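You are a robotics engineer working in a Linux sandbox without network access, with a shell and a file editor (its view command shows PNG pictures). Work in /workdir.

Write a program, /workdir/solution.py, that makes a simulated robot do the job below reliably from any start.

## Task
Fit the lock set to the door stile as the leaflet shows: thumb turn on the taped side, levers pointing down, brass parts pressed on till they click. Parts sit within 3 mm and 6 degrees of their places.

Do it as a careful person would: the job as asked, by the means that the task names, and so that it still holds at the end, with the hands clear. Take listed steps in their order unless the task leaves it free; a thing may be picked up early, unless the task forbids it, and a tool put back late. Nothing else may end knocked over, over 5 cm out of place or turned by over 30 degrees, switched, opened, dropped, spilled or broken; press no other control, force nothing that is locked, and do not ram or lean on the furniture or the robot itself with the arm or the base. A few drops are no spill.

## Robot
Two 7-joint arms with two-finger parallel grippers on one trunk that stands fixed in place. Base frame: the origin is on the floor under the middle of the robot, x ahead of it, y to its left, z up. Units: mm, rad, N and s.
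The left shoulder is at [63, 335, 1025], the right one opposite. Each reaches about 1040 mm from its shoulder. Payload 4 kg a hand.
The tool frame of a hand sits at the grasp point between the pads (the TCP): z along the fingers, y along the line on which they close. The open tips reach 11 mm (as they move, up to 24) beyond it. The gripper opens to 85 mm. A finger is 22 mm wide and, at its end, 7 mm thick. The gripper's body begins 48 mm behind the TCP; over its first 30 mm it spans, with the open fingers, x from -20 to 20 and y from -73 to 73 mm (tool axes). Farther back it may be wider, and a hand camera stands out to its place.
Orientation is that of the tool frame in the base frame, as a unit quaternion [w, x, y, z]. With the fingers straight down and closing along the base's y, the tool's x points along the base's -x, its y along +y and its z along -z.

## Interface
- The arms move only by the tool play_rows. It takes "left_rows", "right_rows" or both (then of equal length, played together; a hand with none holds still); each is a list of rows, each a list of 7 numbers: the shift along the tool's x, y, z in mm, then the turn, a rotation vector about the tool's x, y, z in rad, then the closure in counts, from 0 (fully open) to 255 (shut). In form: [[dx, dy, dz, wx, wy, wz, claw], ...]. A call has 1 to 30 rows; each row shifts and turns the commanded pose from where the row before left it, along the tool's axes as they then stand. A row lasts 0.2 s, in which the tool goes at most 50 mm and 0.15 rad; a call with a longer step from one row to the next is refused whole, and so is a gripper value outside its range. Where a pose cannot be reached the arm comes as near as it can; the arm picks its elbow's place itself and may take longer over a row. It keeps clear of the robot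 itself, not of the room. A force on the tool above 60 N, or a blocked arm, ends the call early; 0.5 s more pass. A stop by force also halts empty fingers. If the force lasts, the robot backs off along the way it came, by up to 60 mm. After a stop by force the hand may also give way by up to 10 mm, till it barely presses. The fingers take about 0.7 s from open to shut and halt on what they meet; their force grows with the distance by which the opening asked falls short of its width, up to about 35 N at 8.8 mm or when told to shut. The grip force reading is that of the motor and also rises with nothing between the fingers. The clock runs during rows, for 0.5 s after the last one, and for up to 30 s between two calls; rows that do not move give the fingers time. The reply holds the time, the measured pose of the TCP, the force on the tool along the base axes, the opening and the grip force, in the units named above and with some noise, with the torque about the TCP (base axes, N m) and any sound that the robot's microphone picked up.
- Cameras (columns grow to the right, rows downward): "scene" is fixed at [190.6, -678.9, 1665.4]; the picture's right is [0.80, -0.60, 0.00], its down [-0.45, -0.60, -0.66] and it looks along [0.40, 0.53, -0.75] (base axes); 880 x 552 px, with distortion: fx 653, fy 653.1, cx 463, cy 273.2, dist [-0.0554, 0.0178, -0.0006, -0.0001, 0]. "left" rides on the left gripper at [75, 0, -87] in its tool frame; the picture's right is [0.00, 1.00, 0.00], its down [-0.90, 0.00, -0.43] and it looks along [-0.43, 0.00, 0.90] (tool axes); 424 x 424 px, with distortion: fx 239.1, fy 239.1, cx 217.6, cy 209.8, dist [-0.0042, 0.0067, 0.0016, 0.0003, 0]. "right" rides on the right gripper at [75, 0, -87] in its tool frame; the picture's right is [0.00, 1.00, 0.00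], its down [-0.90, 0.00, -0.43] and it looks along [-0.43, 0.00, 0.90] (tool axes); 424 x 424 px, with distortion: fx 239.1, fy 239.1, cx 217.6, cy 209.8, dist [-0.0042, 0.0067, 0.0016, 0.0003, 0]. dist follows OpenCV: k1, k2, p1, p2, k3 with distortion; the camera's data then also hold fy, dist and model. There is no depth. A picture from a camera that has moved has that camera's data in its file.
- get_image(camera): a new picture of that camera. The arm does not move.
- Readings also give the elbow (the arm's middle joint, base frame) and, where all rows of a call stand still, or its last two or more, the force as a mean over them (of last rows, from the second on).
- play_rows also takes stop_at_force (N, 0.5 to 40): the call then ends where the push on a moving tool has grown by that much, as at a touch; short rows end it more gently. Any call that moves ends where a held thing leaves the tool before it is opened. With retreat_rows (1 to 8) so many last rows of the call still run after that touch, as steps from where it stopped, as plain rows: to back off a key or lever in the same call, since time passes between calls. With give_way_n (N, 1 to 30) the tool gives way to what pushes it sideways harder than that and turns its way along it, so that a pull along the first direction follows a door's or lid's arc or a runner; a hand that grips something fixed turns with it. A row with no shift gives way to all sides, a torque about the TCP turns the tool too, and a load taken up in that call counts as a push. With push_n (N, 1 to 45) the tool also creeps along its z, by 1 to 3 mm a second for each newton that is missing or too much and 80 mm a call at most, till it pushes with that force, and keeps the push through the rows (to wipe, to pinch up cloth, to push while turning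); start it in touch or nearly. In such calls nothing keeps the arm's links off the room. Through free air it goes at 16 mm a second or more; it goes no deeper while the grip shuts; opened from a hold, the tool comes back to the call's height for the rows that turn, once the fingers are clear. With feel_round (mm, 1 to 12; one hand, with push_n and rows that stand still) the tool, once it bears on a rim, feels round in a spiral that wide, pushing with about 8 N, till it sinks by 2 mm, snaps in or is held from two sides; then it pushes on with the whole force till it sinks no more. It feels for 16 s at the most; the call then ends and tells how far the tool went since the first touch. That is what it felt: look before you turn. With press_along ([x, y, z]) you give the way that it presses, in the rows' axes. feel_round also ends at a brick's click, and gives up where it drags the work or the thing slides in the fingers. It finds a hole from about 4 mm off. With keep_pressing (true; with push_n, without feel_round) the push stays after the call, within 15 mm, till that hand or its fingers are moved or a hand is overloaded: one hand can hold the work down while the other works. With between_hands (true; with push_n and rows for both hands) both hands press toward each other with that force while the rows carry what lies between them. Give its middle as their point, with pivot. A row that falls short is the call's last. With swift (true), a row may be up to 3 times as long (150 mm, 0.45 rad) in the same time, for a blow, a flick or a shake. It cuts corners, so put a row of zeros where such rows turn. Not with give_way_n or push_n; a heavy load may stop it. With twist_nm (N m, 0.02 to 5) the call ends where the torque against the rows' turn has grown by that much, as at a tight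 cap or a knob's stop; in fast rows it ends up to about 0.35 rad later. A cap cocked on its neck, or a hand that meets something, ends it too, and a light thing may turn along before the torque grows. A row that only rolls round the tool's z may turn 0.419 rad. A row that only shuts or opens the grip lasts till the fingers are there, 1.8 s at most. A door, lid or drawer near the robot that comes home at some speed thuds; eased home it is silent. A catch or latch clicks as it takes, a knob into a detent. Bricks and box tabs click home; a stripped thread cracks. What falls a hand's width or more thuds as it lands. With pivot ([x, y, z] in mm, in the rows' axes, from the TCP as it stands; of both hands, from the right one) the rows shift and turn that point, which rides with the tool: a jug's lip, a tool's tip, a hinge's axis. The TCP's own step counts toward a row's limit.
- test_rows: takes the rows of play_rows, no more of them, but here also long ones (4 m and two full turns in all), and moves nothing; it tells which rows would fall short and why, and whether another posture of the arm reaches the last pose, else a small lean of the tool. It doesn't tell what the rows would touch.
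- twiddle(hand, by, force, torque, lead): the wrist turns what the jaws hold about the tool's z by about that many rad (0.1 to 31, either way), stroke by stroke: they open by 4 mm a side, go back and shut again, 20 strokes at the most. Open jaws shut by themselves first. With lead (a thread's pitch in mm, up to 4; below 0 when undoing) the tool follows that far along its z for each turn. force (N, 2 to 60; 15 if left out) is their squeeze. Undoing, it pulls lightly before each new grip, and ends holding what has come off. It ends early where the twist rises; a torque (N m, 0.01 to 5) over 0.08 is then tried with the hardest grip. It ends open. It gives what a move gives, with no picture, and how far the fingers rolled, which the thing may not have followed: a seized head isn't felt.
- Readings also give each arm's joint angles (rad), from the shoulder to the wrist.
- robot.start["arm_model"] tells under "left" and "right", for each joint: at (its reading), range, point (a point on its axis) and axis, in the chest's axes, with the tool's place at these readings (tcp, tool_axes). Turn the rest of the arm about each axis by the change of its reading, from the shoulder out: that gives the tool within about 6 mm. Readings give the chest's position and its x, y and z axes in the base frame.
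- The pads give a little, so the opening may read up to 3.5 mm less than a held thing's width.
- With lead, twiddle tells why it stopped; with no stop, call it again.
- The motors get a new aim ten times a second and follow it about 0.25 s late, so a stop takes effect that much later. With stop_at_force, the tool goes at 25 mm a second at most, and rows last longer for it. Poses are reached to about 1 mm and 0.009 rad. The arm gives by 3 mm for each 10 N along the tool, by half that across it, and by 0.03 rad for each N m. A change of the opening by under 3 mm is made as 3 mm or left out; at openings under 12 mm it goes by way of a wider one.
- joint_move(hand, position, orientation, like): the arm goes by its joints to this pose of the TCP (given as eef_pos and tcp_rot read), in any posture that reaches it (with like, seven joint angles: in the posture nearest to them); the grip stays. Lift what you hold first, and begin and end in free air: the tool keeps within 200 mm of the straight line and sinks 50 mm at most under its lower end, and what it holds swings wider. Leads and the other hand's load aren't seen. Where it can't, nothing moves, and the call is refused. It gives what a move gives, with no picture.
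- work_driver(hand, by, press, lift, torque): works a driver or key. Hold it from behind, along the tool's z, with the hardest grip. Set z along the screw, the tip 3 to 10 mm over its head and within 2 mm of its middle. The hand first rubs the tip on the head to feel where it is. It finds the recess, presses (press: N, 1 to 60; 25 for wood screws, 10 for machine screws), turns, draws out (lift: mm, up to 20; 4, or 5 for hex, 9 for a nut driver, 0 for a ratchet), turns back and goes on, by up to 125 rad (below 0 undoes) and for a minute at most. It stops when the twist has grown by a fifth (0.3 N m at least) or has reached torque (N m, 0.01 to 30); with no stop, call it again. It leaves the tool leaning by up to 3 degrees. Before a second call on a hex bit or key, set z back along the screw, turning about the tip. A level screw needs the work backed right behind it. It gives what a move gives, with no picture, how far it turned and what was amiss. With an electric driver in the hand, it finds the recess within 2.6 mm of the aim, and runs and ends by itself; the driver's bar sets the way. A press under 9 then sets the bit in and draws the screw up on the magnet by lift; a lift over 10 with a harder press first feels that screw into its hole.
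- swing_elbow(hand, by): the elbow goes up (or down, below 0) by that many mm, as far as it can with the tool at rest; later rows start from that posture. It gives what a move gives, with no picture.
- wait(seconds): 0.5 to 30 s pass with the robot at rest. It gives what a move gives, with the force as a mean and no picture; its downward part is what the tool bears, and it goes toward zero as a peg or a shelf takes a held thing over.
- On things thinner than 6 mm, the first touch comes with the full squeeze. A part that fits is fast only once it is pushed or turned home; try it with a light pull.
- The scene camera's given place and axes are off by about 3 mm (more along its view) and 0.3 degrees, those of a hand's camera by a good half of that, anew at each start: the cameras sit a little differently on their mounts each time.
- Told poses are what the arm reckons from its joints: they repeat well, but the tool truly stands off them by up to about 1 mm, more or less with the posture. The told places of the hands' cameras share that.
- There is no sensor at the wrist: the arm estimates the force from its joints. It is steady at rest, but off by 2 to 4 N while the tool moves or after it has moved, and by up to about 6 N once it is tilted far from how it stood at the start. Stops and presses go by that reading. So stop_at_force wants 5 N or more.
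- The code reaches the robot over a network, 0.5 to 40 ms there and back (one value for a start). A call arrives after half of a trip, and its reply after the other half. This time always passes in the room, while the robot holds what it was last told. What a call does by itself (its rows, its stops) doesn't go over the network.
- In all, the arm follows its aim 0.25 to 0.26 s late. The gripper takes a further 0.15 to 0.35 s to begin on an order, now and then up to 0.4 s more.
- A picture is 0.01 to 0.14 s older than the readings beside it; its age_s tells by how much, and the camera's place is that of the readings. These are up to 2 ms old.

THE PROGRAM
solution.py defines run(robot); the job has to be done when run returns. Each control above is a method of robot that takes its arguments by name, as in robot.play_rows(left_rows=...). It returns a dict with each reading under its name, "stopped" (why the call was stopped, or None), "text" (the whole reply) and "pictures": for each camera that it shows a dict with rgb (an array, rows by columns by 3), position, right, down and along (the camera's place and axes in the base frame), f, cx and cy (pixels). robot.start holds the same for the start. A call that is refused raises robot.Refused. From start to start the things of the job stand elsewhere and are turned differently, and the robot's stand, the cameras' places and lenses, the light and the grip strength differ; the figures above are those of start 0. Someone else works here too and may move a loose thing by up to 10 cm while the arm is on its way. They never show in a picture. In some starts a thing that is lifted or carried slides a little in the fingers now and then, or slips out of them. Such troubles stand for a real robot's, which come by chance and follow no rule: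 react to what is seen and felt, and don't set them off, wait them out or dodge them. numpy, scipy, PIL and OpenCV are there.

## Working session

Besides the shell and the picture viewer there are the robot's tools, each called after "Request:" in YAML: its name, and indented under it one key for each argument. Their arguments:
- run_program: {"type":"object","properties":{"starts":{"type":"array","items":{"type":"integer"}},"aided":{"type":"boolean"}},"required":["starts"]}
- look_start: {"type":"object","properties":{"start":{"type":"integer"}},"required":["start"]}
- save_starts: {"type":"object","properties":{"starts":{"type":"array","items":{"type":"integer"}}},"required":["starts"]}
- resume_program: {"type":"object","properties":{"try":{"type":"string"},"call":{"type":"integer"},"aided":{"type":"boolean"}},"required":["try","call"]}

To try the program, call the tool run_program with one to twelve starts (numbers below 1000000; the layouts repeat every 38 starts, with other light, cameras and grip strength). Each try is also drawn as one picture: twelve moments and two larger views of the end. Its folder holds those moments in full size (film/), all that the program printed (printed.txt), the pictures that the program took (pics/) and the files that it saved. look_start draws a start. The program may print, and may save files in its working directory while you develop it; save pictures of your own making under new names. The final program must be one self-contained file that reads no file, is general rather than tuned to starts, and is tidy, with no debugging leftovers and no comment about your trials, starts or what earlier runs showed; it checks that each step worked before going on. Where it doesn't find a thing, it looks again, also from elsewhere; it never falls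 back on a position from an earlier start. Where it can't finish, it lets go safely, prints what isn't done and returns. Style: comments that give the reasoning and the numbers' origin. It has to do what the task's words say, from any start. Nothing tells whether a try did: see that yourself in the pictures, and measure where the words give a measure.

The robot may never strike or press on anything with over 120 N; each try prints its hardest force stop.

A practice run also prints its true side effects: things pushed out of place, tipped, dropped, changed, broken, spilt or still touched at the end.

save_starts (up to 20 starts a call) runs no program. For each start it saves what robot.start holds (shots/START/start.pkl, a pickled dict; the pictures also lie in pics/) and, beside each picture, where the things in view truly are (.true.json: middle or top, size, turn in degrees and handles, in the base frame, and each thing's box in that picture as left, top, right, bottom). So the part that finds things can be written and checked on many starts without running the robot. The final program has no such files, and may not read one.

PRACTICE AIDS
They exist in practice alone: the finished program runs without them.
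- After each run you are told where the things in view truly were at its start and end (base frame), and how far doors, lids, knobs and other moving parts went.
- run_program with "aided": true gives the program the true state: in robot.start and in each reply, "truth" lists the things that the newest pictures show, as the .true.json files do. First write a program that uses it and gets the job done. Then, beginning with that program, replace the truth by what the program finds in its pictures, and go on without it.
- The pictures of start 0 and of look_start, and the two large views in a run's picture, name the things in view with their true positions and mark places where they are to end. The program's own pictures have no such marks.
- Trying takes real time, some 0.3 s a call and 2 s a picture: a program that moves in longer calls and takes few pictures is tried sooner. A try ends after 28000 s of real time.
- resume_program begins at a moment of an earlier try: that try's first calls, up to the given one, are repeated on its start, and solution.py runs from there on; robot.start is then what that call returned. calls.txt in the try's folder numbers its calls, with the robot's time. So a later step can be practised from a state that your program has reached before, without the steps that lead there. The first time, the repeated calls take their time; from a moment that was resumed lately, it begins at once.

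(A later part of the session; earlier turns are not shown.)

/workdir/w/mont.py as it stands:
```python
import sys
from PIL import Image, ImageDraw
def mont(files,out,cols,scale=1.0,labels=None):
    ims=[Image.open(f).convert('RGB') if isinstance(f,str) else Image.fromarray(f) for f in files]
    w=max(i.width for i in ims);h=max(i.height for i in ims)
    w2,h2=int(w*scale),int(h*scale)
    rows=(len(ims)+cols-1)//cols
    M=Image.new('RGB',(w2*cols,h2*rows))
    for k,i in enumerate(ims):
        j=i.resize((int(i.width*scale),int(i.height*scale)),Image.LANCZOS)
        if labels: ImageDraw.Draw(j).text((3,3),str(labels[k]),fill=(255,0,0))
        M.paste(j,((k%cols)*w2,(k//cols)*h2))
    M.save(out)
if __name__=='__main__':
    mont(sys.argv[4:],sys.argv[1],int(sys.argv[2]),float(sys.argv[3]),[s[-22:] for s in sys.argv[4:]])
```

```bash
cd /workdir; cat > w/base.py <<'E'
import numpy as np, cv2, time, pickle, os
from scipy.spatial.transform import Rotation as Rot

def quat2R(q): return Rot.from_quat([q[1],q[2],q[3],q[0]]).as_matrix()
def R2quat(R):
    q=Rot.from_matrix(R).as_quat(); return [float(q[3]),float(q[0]),float(q[1]),float(q[2])]
def unit(v): v=np.asarray(v,float); return v/np.linalg.norm(v)
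def frame(z,x):
    z=unit(z); x=np.asarray(x,float); x=unit(x-z*(x@z)); return np.column_stack([x,np.cross(z,x),z])
def rotv(v): return Rot.from_rotvec(v).as_matrix()
def Rz(a): return rotv([0,0,a])
DOWN=frame([0,0,-1],[-1,0,0])
class Bot:
    def __init__(s,robot):
        s.r=robot; s.last=robot.start; s.claw={'left':0,'right':0}; s.n=0
    def pose(s,h): return np.array(s.last[h+'_eef_pos'],float),quat2R(s.last[h+'_tcp_rot'])
    def rows(s,h,p,R,step=40,astep=0.14,start=None):
        p0,R0=start or s.pose(h)
        w=Rot.from_matrix(R0.T@R).as_rotvec(); d=np.asarray(p,float)-p0
        n=max(1,int(np.ceil(max(np.linalg.norm(d)/step,np.linalg.norm(w)/astep))))
        out=[]
        for i in range(n):
            Ri=R0@rotv(w*i/n)
            out.append([*map(float,Ri.T@d/n),*map(float,w/n),s.claw[h]])
        return out
    def play(s,h,rows,**k):
        for i in range(0,len(rows),30):
            s.last=s.r.play_rows(**{h+'_rows':rows[i:i+30]},**k)
            if s.last['stopped']: print('STOPPED',s.last['stopped']); break
        return s.last
    def move(s,h,p,R,step=40,**k):
        r=s.play(h,s.rows(h,p,R,step),**k)
        q,Q=s.pose(h)
        print('move',h,np.round(p,1),'err',np.round(q-p,1),np.round(Rot.from_matrix(Q@R.T).as_rotvec(),3),'F',r[h+'_ft_force'],'q',r[h+'_joint angles'],'t',r['time'])
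        return r
    def jmove(s,h,p,R,**k):
        s.last=s.r.joint_move(hand=h,position=[float(v) for v in p],orientation=R2quat(R),**k)
        q,Q=s.pose(h); r=s.last
        print('jmove',h,np.round(p,1),'err',np.round(q-p,1),np.round(Rot.from_matrix(Q@R.T).as_rotvec(),3),'F',r[h+'_ft_force'],'q',r[h+'_joint angles'],'t',r['time'],r['stopped'])
    def grip(s,h,c):
        s.claw[h]=c; r=s.play(h,[[0,0,0,0,0,0,c]]); print('grip',c,r[h+'_gripper_width'],r[h+'_gripper_force']); return r
    def pic(s,c):
        r=s.r.get_image(camera=c); s.lastpic=r; return r['pictures'][c]
    def camto(s,h,target,R,dist):
        "tool position such that the camera axis hits target at dist"
        al=R@unit([-0.43,0,0.90]); return np.asarray(target,float)-al*dist-R@np.array([75,0,-87.])
E
cat > w/e1.py <<'E'
def run(robot):
    b=Bot(robot)
    print(os.getcwd(), os.path.exists('/workdir/w/base.py'), [a for a in dir(robot) if not a.startswith('_')])
    print(robot.start['truth'])
    r=b.move('right',[500,-300,1100],DOWN)
    print(r['text']); print(r.keys(), r['pictures'].keys())
    r=robot.get_image(camera='right'); print(r['text']); print(r.keys())
    b.move('left',[450,250,1100],DOWN)
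    # leaflet
    R=frame([0.55,-0.1,-0.8],[-1,0,0])
    b.move('right',[730,-350,980],R); b.pic('right')
    b.move('right',[780,-300,960],R); b.pic('right')
    b.move('right',[780,-420,960],R); b.pic('right')
    b.move('right',[760,-360,900],R); b.pic('right')
    b.move('right',[620,-350,1000],DOWN)
    for t,d in (([660,-460,760],220),([690,-470,760],150),([690,-265,745],170),([540,-317,745],170),([490,-188,750],170)):
        b.move('right',b.camto('right',t,DOWN,d),DOWN); b.pic('right')
    b.move('right',[550,-250,1050],DOWN)
    b.move('right',b.camto('right',[640,-80,900],DOWN,230),DOWN); b.pic('right')
    b.move('right',[550,-300,1050],DOWN)
    for t,d in (([538,296,850],200),([774,208,750],170),([712,39,750],250)):
        b.move('left',b.camto('left',t,DOWN,d),DOWN); b.pic('left')
    b.pic('scene')
    print(b.lastpic['truth'])
E
cat w/base.py w/e1.py > solution.py
```

```text
(no output)
```

Request:
run_program:
  starts: [0]
  aided: true

```text
start 0: the program ran to its end; ended at 37 s after 33 calls; force stops 0; side effects: none; picture: runs/004_start0/film.png
truly, at the start (base frame, mm): mortise lock middle [538.0, 296.0, 799.0], turned -54.0 degrees; long spindle middle [635.0, -457.0, 764.0], turned -99.0 degrees; short spindle middle [576.0, -448.0, 763.0], turned -99.0 degrees; lock faceplate middle [694.0, -467.0, 761.0], turned -9.0 degrees; lever rose middle [681.0, -224.0, 745.0], turned -168.0 degrees; lever rose middle [693.0, -304.0, 745.0], turned -77.0 degrees; red indicator middle [774.0, 208.0, 750.0], turned -22.0 degrees; thumb turn middle [490.0, -188.0, 758.0], turned 99.0 degrees; door lever middle [712.0, 39.0, 749.0], turned 145.0 degrees; door lever middle [542.0, -317.0, 749.0], turned 162.0 degrees
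truly, at the end (base frame, mm): long spindle middle [635.0, -457.0, 764.0], turned -99.0 degrees; short spindle middle [576.0, -448.0, 763.0], turned -99.0 degrees; lock faceplate middle [694.0, -467.0, 761.0], turned -9.0 degrees; lever rose middle [681.0, -224.0, 745.0], turned -168.0 degrees; lever rose middle [693.0, -304.0, 745.0], turned -77.0 degrees; red indicator middle [774.0, 208.0, 750.0], turned -22.0 degrees; thumb turn middle [490.0, -188.0, 758.0], turned 99.0 degrees; door lever middle [712.0, 39.0, 749.0], turned 145.0 degrees; door lever middle [542.0, -317.0, 749.0], turned 162.0 degrees; parts rest middle [640.0, -458.0, 750.0], turned -99.0 degrees
661, 1.686, 0.62, 0.869, 2.59] t 20.8
move right [ 491.7 -188.   816.4] err [-0.4 -1.3 -0.2] [ 0.    -0.002 -0.002] F [-0.2, 0.7, -0.4] q [-0.11, 0.745, -0.66, 1.782, 0.604, 0.824, 2.293] t 22.9
move right [ 550 -250 1050] err [-0.7  1.   0.3] [ 0.002 -0.002 -0.002] F [1.1, 0.1, 0.1] q [-0.283, 0.572, -0.817, 1.237, 0.407, 1.492, 2.66] t 24.9
move right [ 615.8  -80.  1020.5] err [-0.3 -1.8  0.4] [0.    0.004 0.004] F [0.0, 1.1, -0.9] q [0.188, 0.86, -0.714, 0.759, 0.518, 1.651, 2.491] t 27.2
move right [ 550 -300 1050] err [-0.3  2.1 -0.9] [-0.002  0.     0.006] F [1.2, 1.8, -0.3] q [-0.382, 0.56, -0.808, 1.257, 0.398, 1.484, 2.768] t 29.7
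move left [526.8 296.  943.5] err [0.1 0.8 0.7] [0.    0.    0.002] F [0.5, 0.6, -1.8] q [0.051, 0.469, -0.026, 1.587, 0.014, 1.086, 3.061] t 32.0
move left [775.7 208.  816.4] err [ 0.2 -0.9 -0.3] [0. 0. 0.] F [1.0, -1.0, -1.4] q [0.157, 1.379, -0.19, 0.134, 0.187, 1.63, 2.958] t 34.7
move left [679.2  39.  888.6] err [-0.   1.3 -0.1] [0. 0. 0.] F [0.9, -2.0, -1.3] q [0.384, 1.087, -0.209, 0.576, 0.185, 1.491, 2.642] t 37.3
[{'name': 'long spindle', 'centre': [635.0, -457.0, 764.0], 'size': [108.0, 8.0, 8.0], 'yaw': -99.0, 'tilt': 0, 'foot_top_z': [760.0, 768.0]}, {'name': 'short spindle', 'centre': [576.0, -448.0, 763.0], 'size': [76.0, 6.0, 6.0], 'yaw': -99.0, 'tilt': 0, 'foot_top_z': [760.0, 766.0]}, {'name': 'lock faceplate', 'centre': [694.0, -467.0, 761.0], 'size': [24.0, 180.0, 3.0], 'yaw': -9.0, 'tilt': 0, 'foot_top_z': [760.0, 763.0]}, {'name': 'lever rose', 'centre': [681.0, -224.0, 745.0], 'size': [50.0, 50.0, 10.0], 'yaw': -168.0, 'tilt': 0, 'foot_top_z': [740.0, 750.0]}, {'name': 'lever rose', 'centre': [693.0, -304.0, 745.0], 'size': [50.0, 50.0, 10.0], 'yaw': -77.0, 'tilt': 0, 'foot_top_z': [740.0, 750.0]}, {'name': 'red indicator', 'centre': [774.0, 208.0, 750.0], 'size': [40.0, 40.0, 21.0], 'yaw': -22.0, 'tilt': 0, 'foot_top_z': [740.0, 761.0]}, {'name': 'thumb turn', 'centre': [490.0, -188.0, 758.0], 'size': [40.0, 40.0, 37.0], 'yaw': 99.0, 'tilt': 0, 'foot_top_z': [740.0, 777.0]}, {'name': 'door lever', 'centre': [712.0, 39.0, 749.0], 'size': [110.0, 19.0, 58.0], 'yaw': 145.0, 'tilt': 90, 'foot_top_z': [740.0, 759.0]}, {'name': 'door lever', 'centre': [542.0, -317.0, 749.0], 'size': [110.0, 19.0, 58.0], 'yaw': 162.0, 'tilt': 90, 'foot_top_z': [740.0, 759.0]}, {'name': 'parts rest', 'centre': [640.0, -458.0, 750.0], 'size': [120.0, 170.0, 20.0], 'yaw':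 -99.0, 'tilt': 0, 'foot_top_z': [740.0, 760.0]}]
```

```bash
cd /workdir; ls runs/004_start0 runs/004_start0/pics; head -c 5000 runs/004_start0/printed.txt | cut -c1-400 | grep -v "^\[{"; cat runs/004_start0/calls.txt | head -8 | cut -c1-200
```

```text
runs/004_start0:
calls.txt
film
film.png
pics
printed.txt
solution.py

runs/004_start0/pics:
000_left.json
000_left.png
000_right.json
000_right.png
000_scene.json
000_scene.png
002_right.json
002_right.png
006_right.json
006_right.png
008_right.json
008_right.png
010_right.json
010_right.png
012_right.json
012_right.png
016_right.json
016_right.png
018_right.json
018_right.png
020_right.json
020_right.png
023_right.json
023_right.png
025_right.json
025_right.png
029_right.json
029_right.png
032_left.json
032_left.png
035_left.json
035_left.png
037_left.json
037_left.png
038_scene.json
038_scene.png
/workdir/runs/004_start0 True ['Refused', 'start']
move right [ 500 -300 1100] err [-0.6  0.7  0.7] [0. 0. 0.] F [0.3, 0.7, 0.0] q [-0.105, 0.319, -0.251, 1.309, 0.079, 1.522, 3.004] t 2.5
time: 2.5
left_eef_pos: [347.1, 145.0, 1196.8]
left_tcp_rot: [0.0, -0.001, 1.0, 0.0]
left_ft_force: [-0.1, 0.3, -0.6]
left_wrist_torque: [-0.03, -0.14, -0.07]
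left_gripper_width: 85.2
left_gripper_force: 0.0
left_joint angles: [0.515, 0.082, -0.061, 1.292, 0.005, 1.77, 2.566]
left_elbow: [92.1, 318.0, 1444.2]
right_eef_pos: [499.4, -299.3, 1100.7]
right_tcp_rot: [0.0, 0.0, 1.0, 0.0]
right_ft_force: [0.3, 0.7, 0.0]
right_wrist_torque: [-0.26, 0.04, 0.03]
right_gripper_width: 85.2
right_gripper_force: 0.1
right_joint angles: [-0.105, 0.319, -0.251, 1.309, 0.079, 1.522, 3.004]
right_elbow: [189.2, -348.8, 1425.1]
right joints allow a turn about the tool's z of: [6.283, -0.175]
chest position: [0.1, 0.1, 1024.7]
chest axes: [[1.0, 0.0, 0.0], [0.0, 1.0, 0.0], [0.0, 0.0, 1.0]]
dict_keys(['stopped', 'text', 'time', 'left_eef_pos', 'left_tcp_rot', 'left_ft_force', 'left_wrist_torque', 'left_gripper_width', 'left_gripper_force', 'left_joint angles', 'left_elbow', 'right_eef_pos', 'right_tcp_rot', 'right_ft_force', 'right_wrist_torque', 'right_gripper_width', 'right_gripper_force', 'right_joint angles', 'right_elbow', "right joints allow a turn about the tool's z of", 'ches
taken
dict_keys(['stopped', 'text', 'taken', 'truth', 'pictures'])
move left [ 450  250 1100] err [-0.2 -1.  -0.6] [0. 0. 0.] F [0.2, -1.2, -0.6] q [0.26, 0.202, 0.075, 1.459, -0.016, 1.482, 2.955] t 4.8
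move right [ 730 -350  980] err [ 0.2 -1.1 -0.3] [ 0.002 -0.001 -0.002] F [-0.8, 1.6, -1.3] q [-0.112, 0.562, -0.208, 1.515, 0.483, 0.515, 2.789] t 7.5
move right [ 780 -300  960] err [ 0.  -0.5 -0.3] [-0.003  0.005 -0.002] F [-1.0, 0.4, -0.6] q [0.017, 0.698, -0.171, 1.325, 0.517, 0.597, 2.71] t 8.5
move right [ 780 -420  960] err [0.5 1.9 0.8] [-0.    -0.001  0.004] F [-0.8, 0.2, -0.5] q [-0.319, 0.723, -0.393, 1.326, 0.576, 0.574, 2.882] t 10.4
move right [ 760 -360  900] err [ 0.2 -1.4 -0.7] [-0.     0.001  0.003] F [-0.3, 1.1, -0.1] q [-0.134, 0.73, -0.223, 1.501, 0.679, 0.389, 2.632] t 12.4
move right [ 620 -350 1000] err [-0.2  0.4 -1.1] [ 0.004 -0.012 -0.002] F [-0.2, 1.7, -0.2] q [-0.278, 0.679, -0.49, 1.112, 0.302, 1.407, 2.976] t 14.0
move right [ 640.2 -460.   871.5] err [-1.9 -0.5  0.2] [-0.004  0.01   0.   ] F [-0.6, 1.2, 1.4] q [-0.506, 0.918, -0.635, 1.148, 0.525, 1.241, 3.035] t 15.6
move right [ 700.3 -470.   808.3] err [0.6 0.6 0.4] [0.004 0.006 0.   ] F [1.0, 0.1, 0.1] q [-0.44, 1.14, -0.66, 0.878, 0.616, 1.286, 3.068] t 16.7
move right [ 691.7 -265.   811.4] err [ 0.8 -0.1 -0.4] [-0.002 -0.002 -0.002] F [0.9, 0.8, 0.2] q [-0.147, 1.079, -0.637, 1.011, 0.597, 1.213, 2.717] t 18.7
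move right [ 541.7 -317.   811.4] err [ 0.3  1.1 -1.3] [ 0.    -0.002 -0.002] F [0.6, 1.2, -0.3] q [-0.377, 0.805, -0.661, 1.686, 0.62, 0.869, 2.59] t 20.8
move right [ 491.7 -188.   816.4] err [-0.4 -1.3 -0.2] [ 0.    -0.002 -0.002] F [-0.2, 0.7, -0.4] q [-0.11, 0.745, -0.66, 1.782, 0.604, 0.824, 2.293] t 22.9
move right [ 550 -250 1050] err [-0.7  1.   0.3] [ 0.002 -0.002 -0.002] F [1.1, 0.1, 0.1] q [-0.283, 0.572, -0.817, 1.237, 0.407, 1.492, 2.66] t 24.9
move right [ 615.8  -80.  1020.5] err [-0.3 -1.8  0.4] [0.    0.004 0.004] F [0.0, 1.1, -0.9] q [0.188, 0.86, -0.714, 0.759, 0.518, 1.651, 2.491] t 27.2
move right [ 550 -300 1050] err [-0.3  2.1 -0.9] [-0.002  0.     0.006] F [1.2, 1.8, -0.3] q [-0.382, 0.
1 2.5 s play_rows
2 2.5 s get_image
3 4.8 s play_rows
4 7.5 s play_rows
5 7.6 s get_image
6 8.5 s play_rows
7 8.5 s get_image
8 10.4 s play_rows
```

```bash
cd /workdir; R=runs/004_start0/pics; python3 w/mont.py w/m.png 2 2.0 $R/0{06,08,10,12}_right.png;  python3 w/mont.py w/m2.png 3 1.5 $R/0{16,18,20,23,25,29}_right.png $R/0{32,35,37}_left.png
```

```text
(no output)
```

View /workdir/w/m.png

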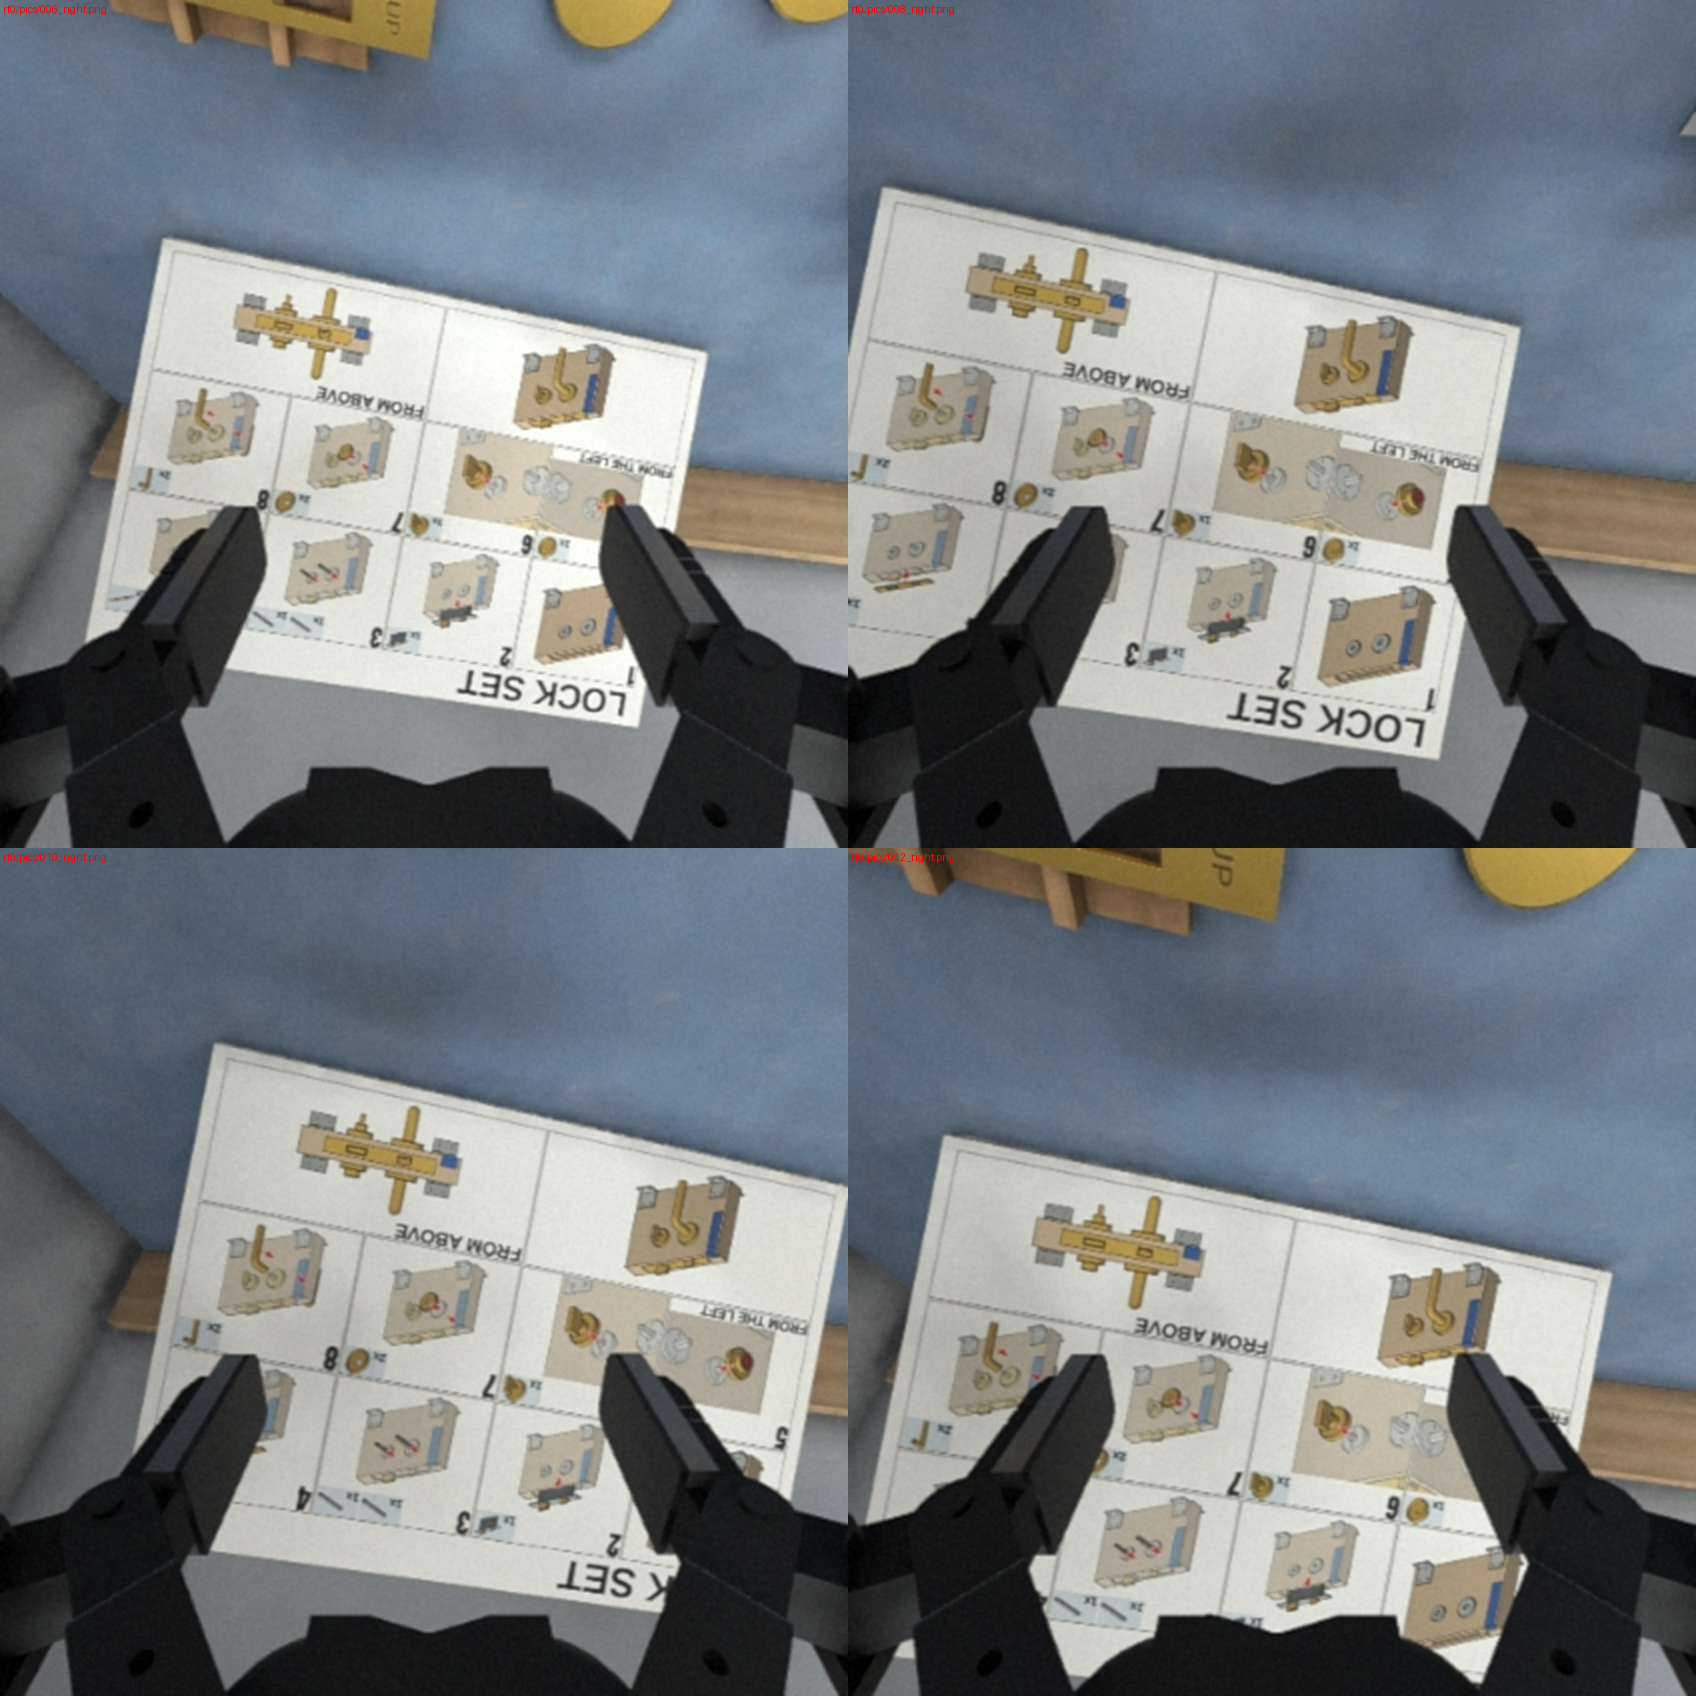

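View /workdir/w/m2.png

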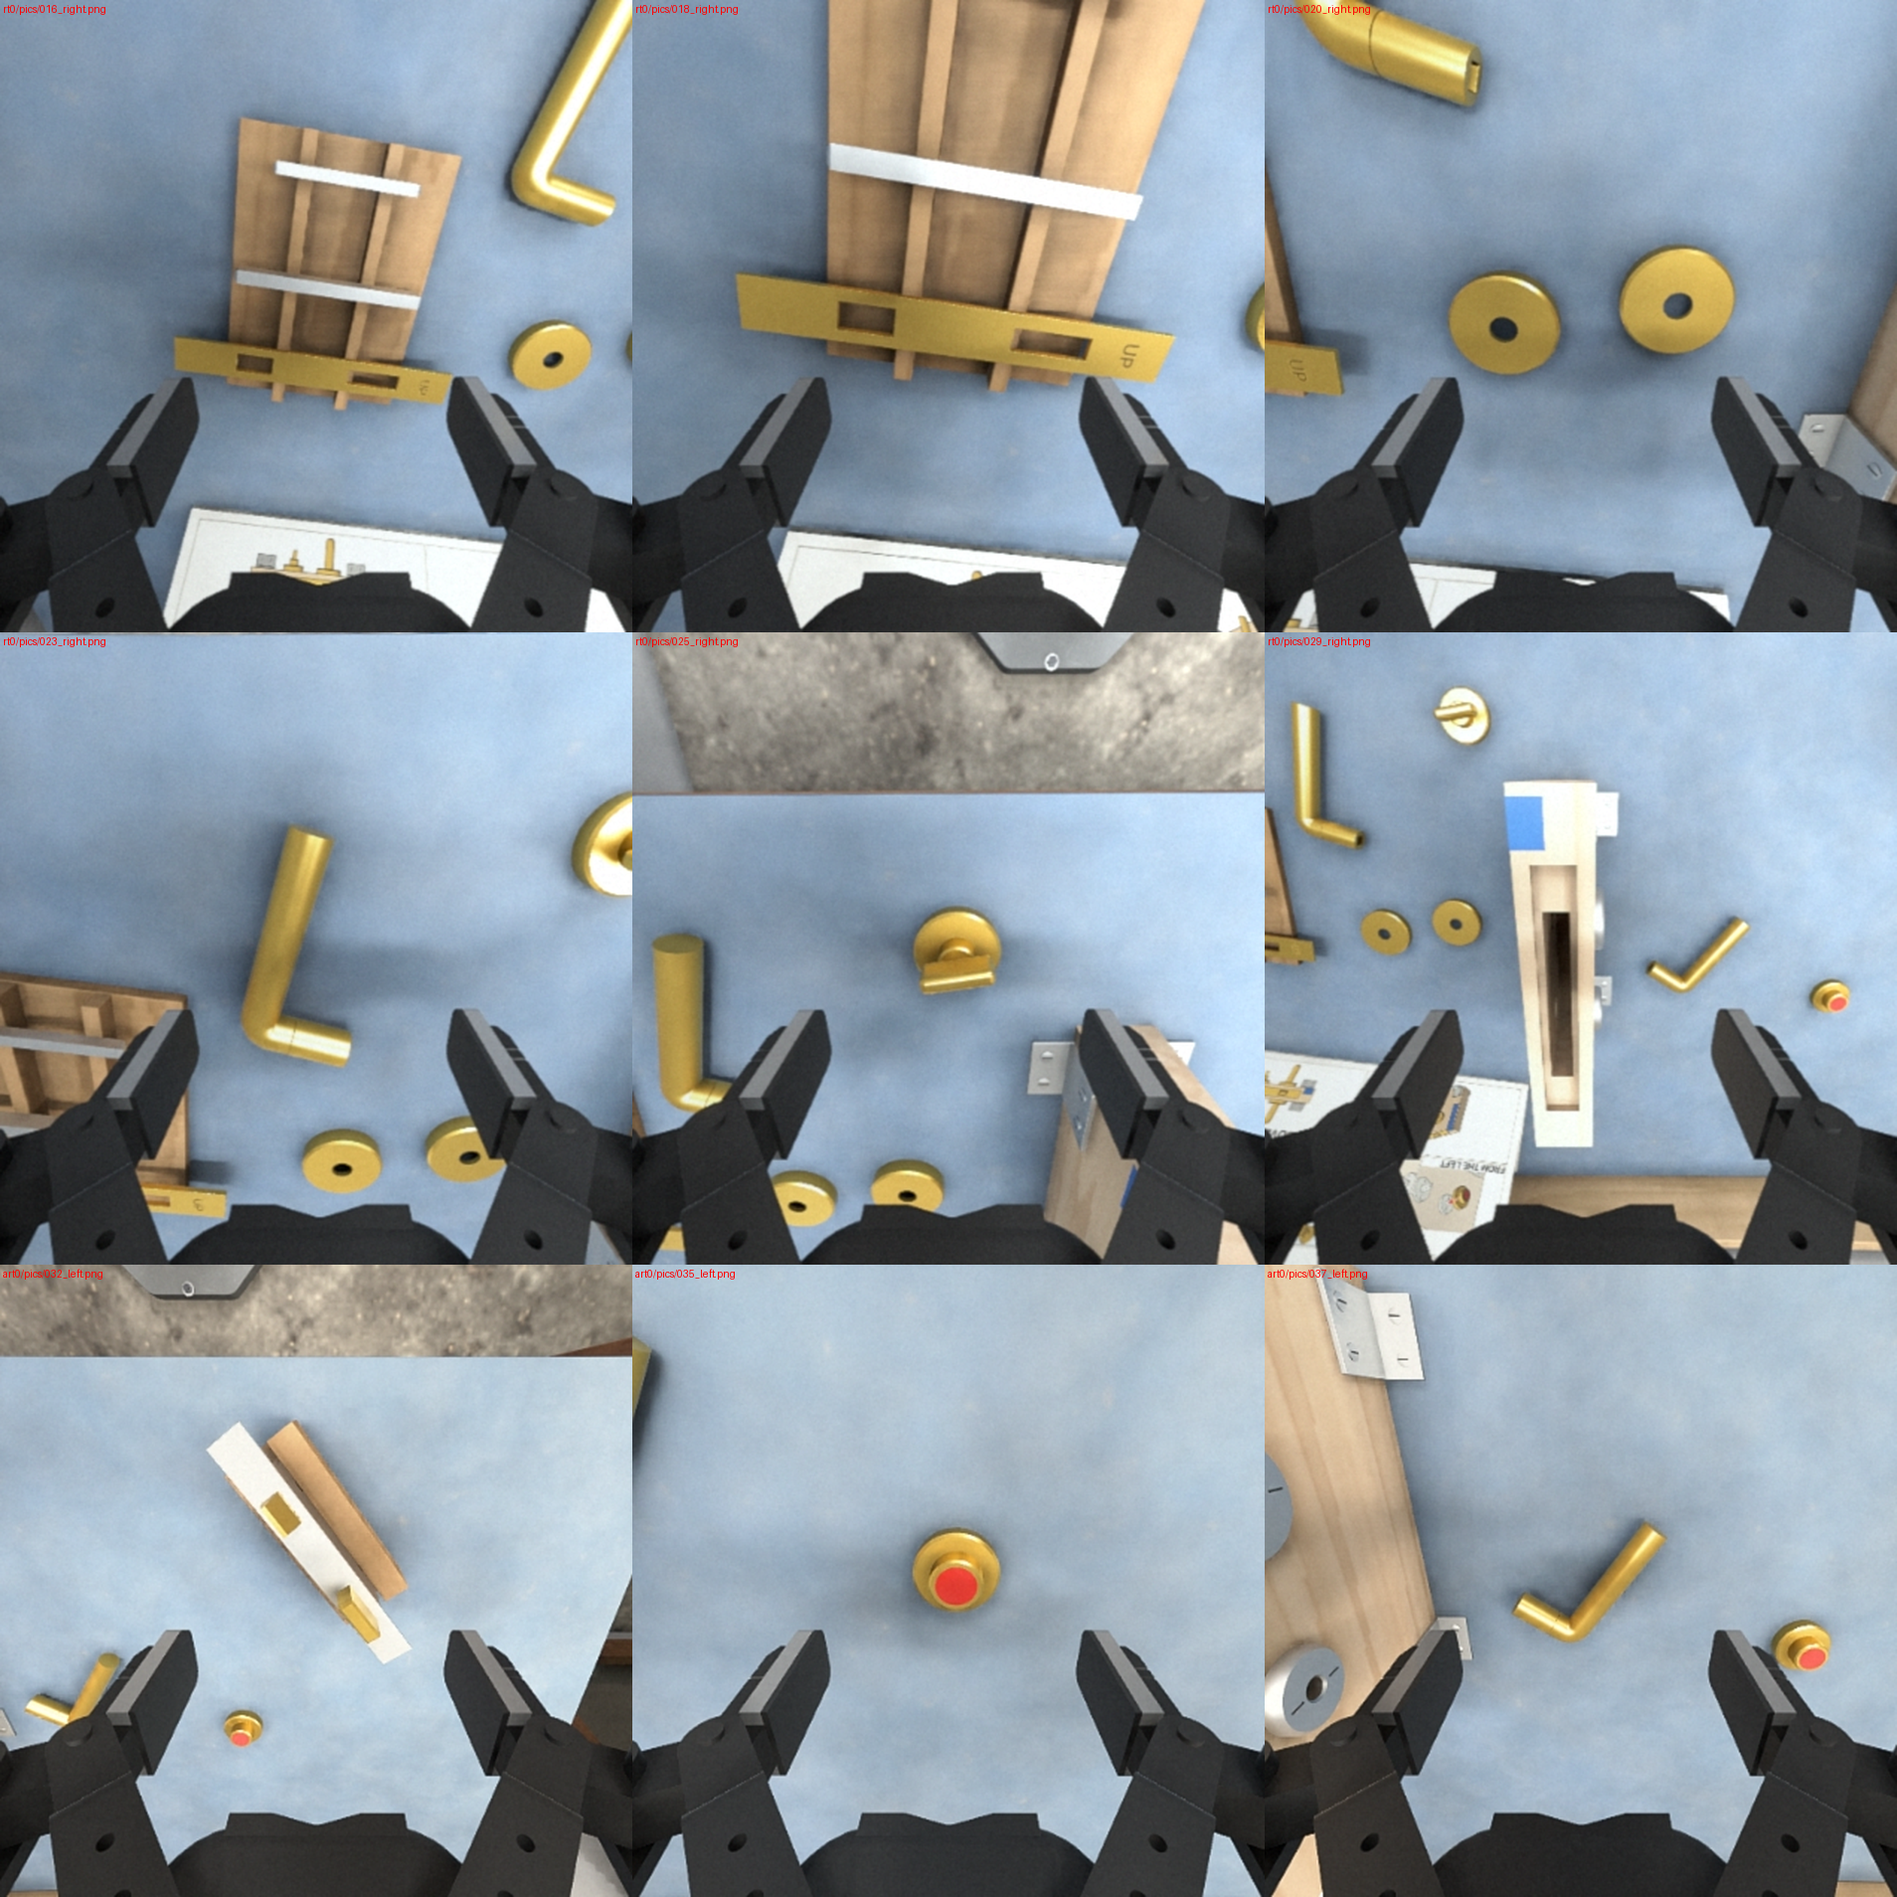

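```bash
cd /workdir; cat > w/e1.py <<'E'
def run(robot):
    b=Bot(robot)
    b.move('left',[450,300,1100],DOWN)
    # leaflet, closer
    R=frame([0.45,-0.08,-0.85],[-1,0,0])
    b.move('right',[780,-330,960],R)
    for t in ([845,-280,790],[860,-420,790],[895,-260,850],[880,-350,850],[870,-450,850],[930,-290,900],[915,-420,900]):
        b.move('right',b.camto('right',t,R,175),R); b.pic('right')
    b.move('right',[620,-300,1020],DOWN)
    for y in (-150,-90,-30):
      for x in (560,680):
        b.move('right',[x,y,960],DOWN); b.pic('right')
    b.move('right',[600,-300,1000],DOWN)
    RS=frame([0,1,0],[0,0,1])
    b.move('right',[600,-250,900],frame([0,1,-1],[-1,0,1]))
    b.move('right',[620,-230,860],RS); b.pic('right')
    b.move('right',[570,-170,850],RS); b.pic('right')
    b.move('right',[680,-170,850],RS); b.pic('right')
    b.move('right',[620,-230,950],RS)
    # lock from the side
    R=frame([0.6,-0.43,-0.6],[0,0,1])
    R=frame([0.5,0.36,-0.7],[-1,-0.7,0.])
    b.move('left',b.camto('left',[538,296,820],R,220),R); b.pic('left')
    b.move('left',[500,300,1050],DOWN)
    LS=frame([0,-1,0],[0,0,1])
    b.move('left',[600,200,1000],frame([0,-1,-1],[-1,0,1]))
    b.move('left',[640,50,950],LS)
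    b.move('left',[660,20,870],LS); b.pic('left')
    b.pic('scene')
E
cat w/base.py w/e1.py > solution.py
```

```text
(no output)
```

Request:
run_program:
  starts: [0]

```text
start 0: the program ran to its end; ended at 54 s after 46 calls; force stops 0; side effects: none; picture: runs/005_start0/film.png
truly, at the start (base frame, mm): mortise lock middle [538.0, 296.0, 799.0], turned -54.0 degrees; long spindle middle [635.0, -457.0, 764.0], turned -99.0 degrees; short spindle middle [576.0, -448.0, 763.0], turned -99.0 degrees; lock faceplate middle [694.0, -467.0, 761.0], turned -9.0 degrees; lever rose middle [681.0, -224.0, 745.0], turned -168.0 degrees; lever rose middle [693.0, -304.0, 745.0], turned -77.0 degrees; red indicator middle [774.0, 208.0, 750.0], turned -22.0 degrees; thumb turn middle [490.0, -188.0, 758.0], turned 99.0 degrees; door lever middle [712.0, 39.0, 749.0], turned 145.0 degrees; door lever middle [542.0, -317.0, 749.0], turned 162.0 degrees
truly, at the end (base frame, mm): mortise lock middle [538.0, 296.0, 799.0], turned -54.0 degrees; long spindle middle [635.0, -457.0, 764.0], turned -99.0 degrees; short spindle middle [576.0, -448.0, 763.0], turned -99.0 degrees; lock faceplate middle [694.0, -467.0, 761.0], turned -9.0 degrees; lever rose middle [681.0, -224.0, 745.0], turned -168.0 degrees; lever rose middle [693.0, -304.0, 745.0], turned -77.0 degrees; thumb turn middle [490.0, -188.0, 758.0], turned 99.0 degrees; door lever middle [712.0, 39.0, 749.0], turned 145.0 degrees; door lever middle [542.0, -317.0, 749.0], turned 162.0 degrees; parts rest middle [640.0, -458.0, 750.0], turned -99.0 degrees; lock holder middle [538.0, 296.0, 760.0], turned -54.0 degrees; leaflet middle [978.0, -386.0, 873.0], turned -100.0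 degrees
 [ 560 -150  960] err [ 0.2 -1.6  1.3] [ 0.002 -0.002  0.002] F [-0.5, 1.0, 0.2] q [-0.059, 0.71, -0.764, 1.3, 0.485, 1.314, 2.443] t 23.5
move right [ 680 -150  960] err [-0.6  1.  -0.2] [0.002 0.002 0.004] F [0.0, 1.5, -0.6] q [0.087, 0.986, -0.688, 0.689, 0.555, 1.588, 2.641] t 24.8
move right [560 -90 960] err [ 0.2  0.9 -0.6] [-0.002 -0.004 -0.006] F [0.5, 1.9, -0.5] q [0.094, 0.757, -0.73, 1.199, 0.492, 1.354, 2.349] t 26.9
move right [680 -90 960] err [-0.1  1.  -1. ] [0.002 0.002 0.004] F [0.5, 1.8, 0.4] q [0.227, 1.049, -0.658, 0.527, 0.559, 1.658, 2.604] t 28.2
move right [560 -30 960] err [ 0.9 -1.   0.5] [-0.004 -0.004  0.   ] F [1.4, 1.3, -0.5] q [0.237, 0.817, -0.696, 1.063, 0.497, 1.415, 2.3] t 29.6
move right [680 -30 960] err [-0.7  0.2 -1. ] [0.002 0.006 0.   ] F [0.2, 0.5, 0.9] q [0.4, 1.173, -0.607, 0.195, 0.567, 1.812, 2.627] t 31.2
move right [ 600 -300 1000] err [-0.4 -1.2  0.2] [ 0.002 -0.002  0.   ] F [0.3, 0.3, 0.2] q [-0.326, 0.702, -0.77, 1.178, 0.469, 1.433, 2.761] t 33.7
move right [ 600 -250  900] err [0.4 0.5 0.2] [-0.002 -0.001 -0.002] F [-1.5, 2.8, 0.8] q [-0.696, 1.028, -0.913, 1.384, -0.042, 1.038, 2.625] t 35.9
move right [ 620 -230  860] err [ 0.1 -0.1 -0.6] [0. 0. 0.] F [-4.1, 6.1, 1.6] q [-0.733, 1.569, -0.899, 1.127, -0.499, 1.33, 2.185] t 38.3
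move right [ 570 -170  850] err [-0.1  0.2  0.2] [ 0.002 -0.    -0.002] F [-2.4, 6.2, 1.0] q [-0.761, 1.567, -0.922, 1.41, -0.52, 1.094, 2.306] t 39.3
move right [ 680 -170  850] err [-0.8  0.9 -0.1] [0.    0.    0.004] F [-3.3, 6.2, 0.4] q [-0.543, 1.635, -0.93, 0.895, -0.52, 1.342, 2.115] t 40.6
move right [ 620 -230  950] err [ 0.9 -0.6  0.5] [0. 0. 0.] F [-3.5, 6.5, 0.2] q [-0.768, 1.417, -0.965, 1.213, -0.541, 1.307, 2.082] t 42.0
move left [465.9 244.5 890.6] err [ 0.1 -0.1 -0.3] [ 0.002 -0.004  0.002] F [-0.5, -1.8, -3.4] q [1.265, 0.522, 0.752, 2.272, 1.014, 0.398, 0.972] t 45.1
move left [ 500  300 1050] err [ 0.3 -0.1  0.7] [-0.004  0.     0.   ] F [1.9, -0.4, -1.8] q [-0.03, 0.328, -0.131, 1.449, 0.04, 1.367, 3.039] t 48.1
move left [ 600  200 1000] err [ 0.4  1.1 -1. ] [ 0.005 -0.002  0.003] F [1.8, -0.2, -1.6] q [-0.29, 0.689, -0.223, 1.333, -0.661, 1.297, 2.873] t 50.2
move left [640  50 950] err [-0.5 -0.2 -0.3] [-0.     0.002 -0.002] F [4.7, -0.9, 0.6] q [-0.258, 1.206, -0.405, 1.304, -1.248, 1.347, 2.419] t 52.7
move left [660  20 870] err [-0.9 -0.9  0. ] [-0.001  0.001 -0.007] F [5.3, 0.0, -3.0] q [-0.185, 1.395, -0.401, 1.134, -1.237, 1.328, 2.447] t 53.8
```

```bash
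cd /workdir; R=runs/005_start0/pics; ls $R/*.png | xargs -n1 basename | tr '\n' ' '; python3 - <<'E'
import sys,glob; sys.path.insert(0,'w')
from mont import mont
import cv2,numpy as np
f=sorted(glob.glob('runs/005_start0/pics/*_right.png'))[1:]
l=sorted(glob.glob('runs/005_start0/pics/*_left.png'))[1:]
ims=[np.ascontiguousarray(cv2.imread(x)[::-1,::-1,::-1][100:]) for x in f[:7]]
mont([ims[i] for i in (0,2,3,5)],'w/m.png',2,1.8)
mont(f[13:]+l+f[9:10],'w/m2.png',3,1.3,[x[-13:] for x in f[13:]+l+f[9:10]])
E
```

```text
000_left.png 000_right.png 000_scene.png 005_right.png 007_right.png 010_right.png 012_right.png 014_right.png 017_right.png 019_right.png 023_right.png 025_right.png 027_right.png 029_right.png 032_right.png 034_right.png 039_right.png 041_right.png 043_right.png 047_left.png 054_left.png 055_scene.png 
```

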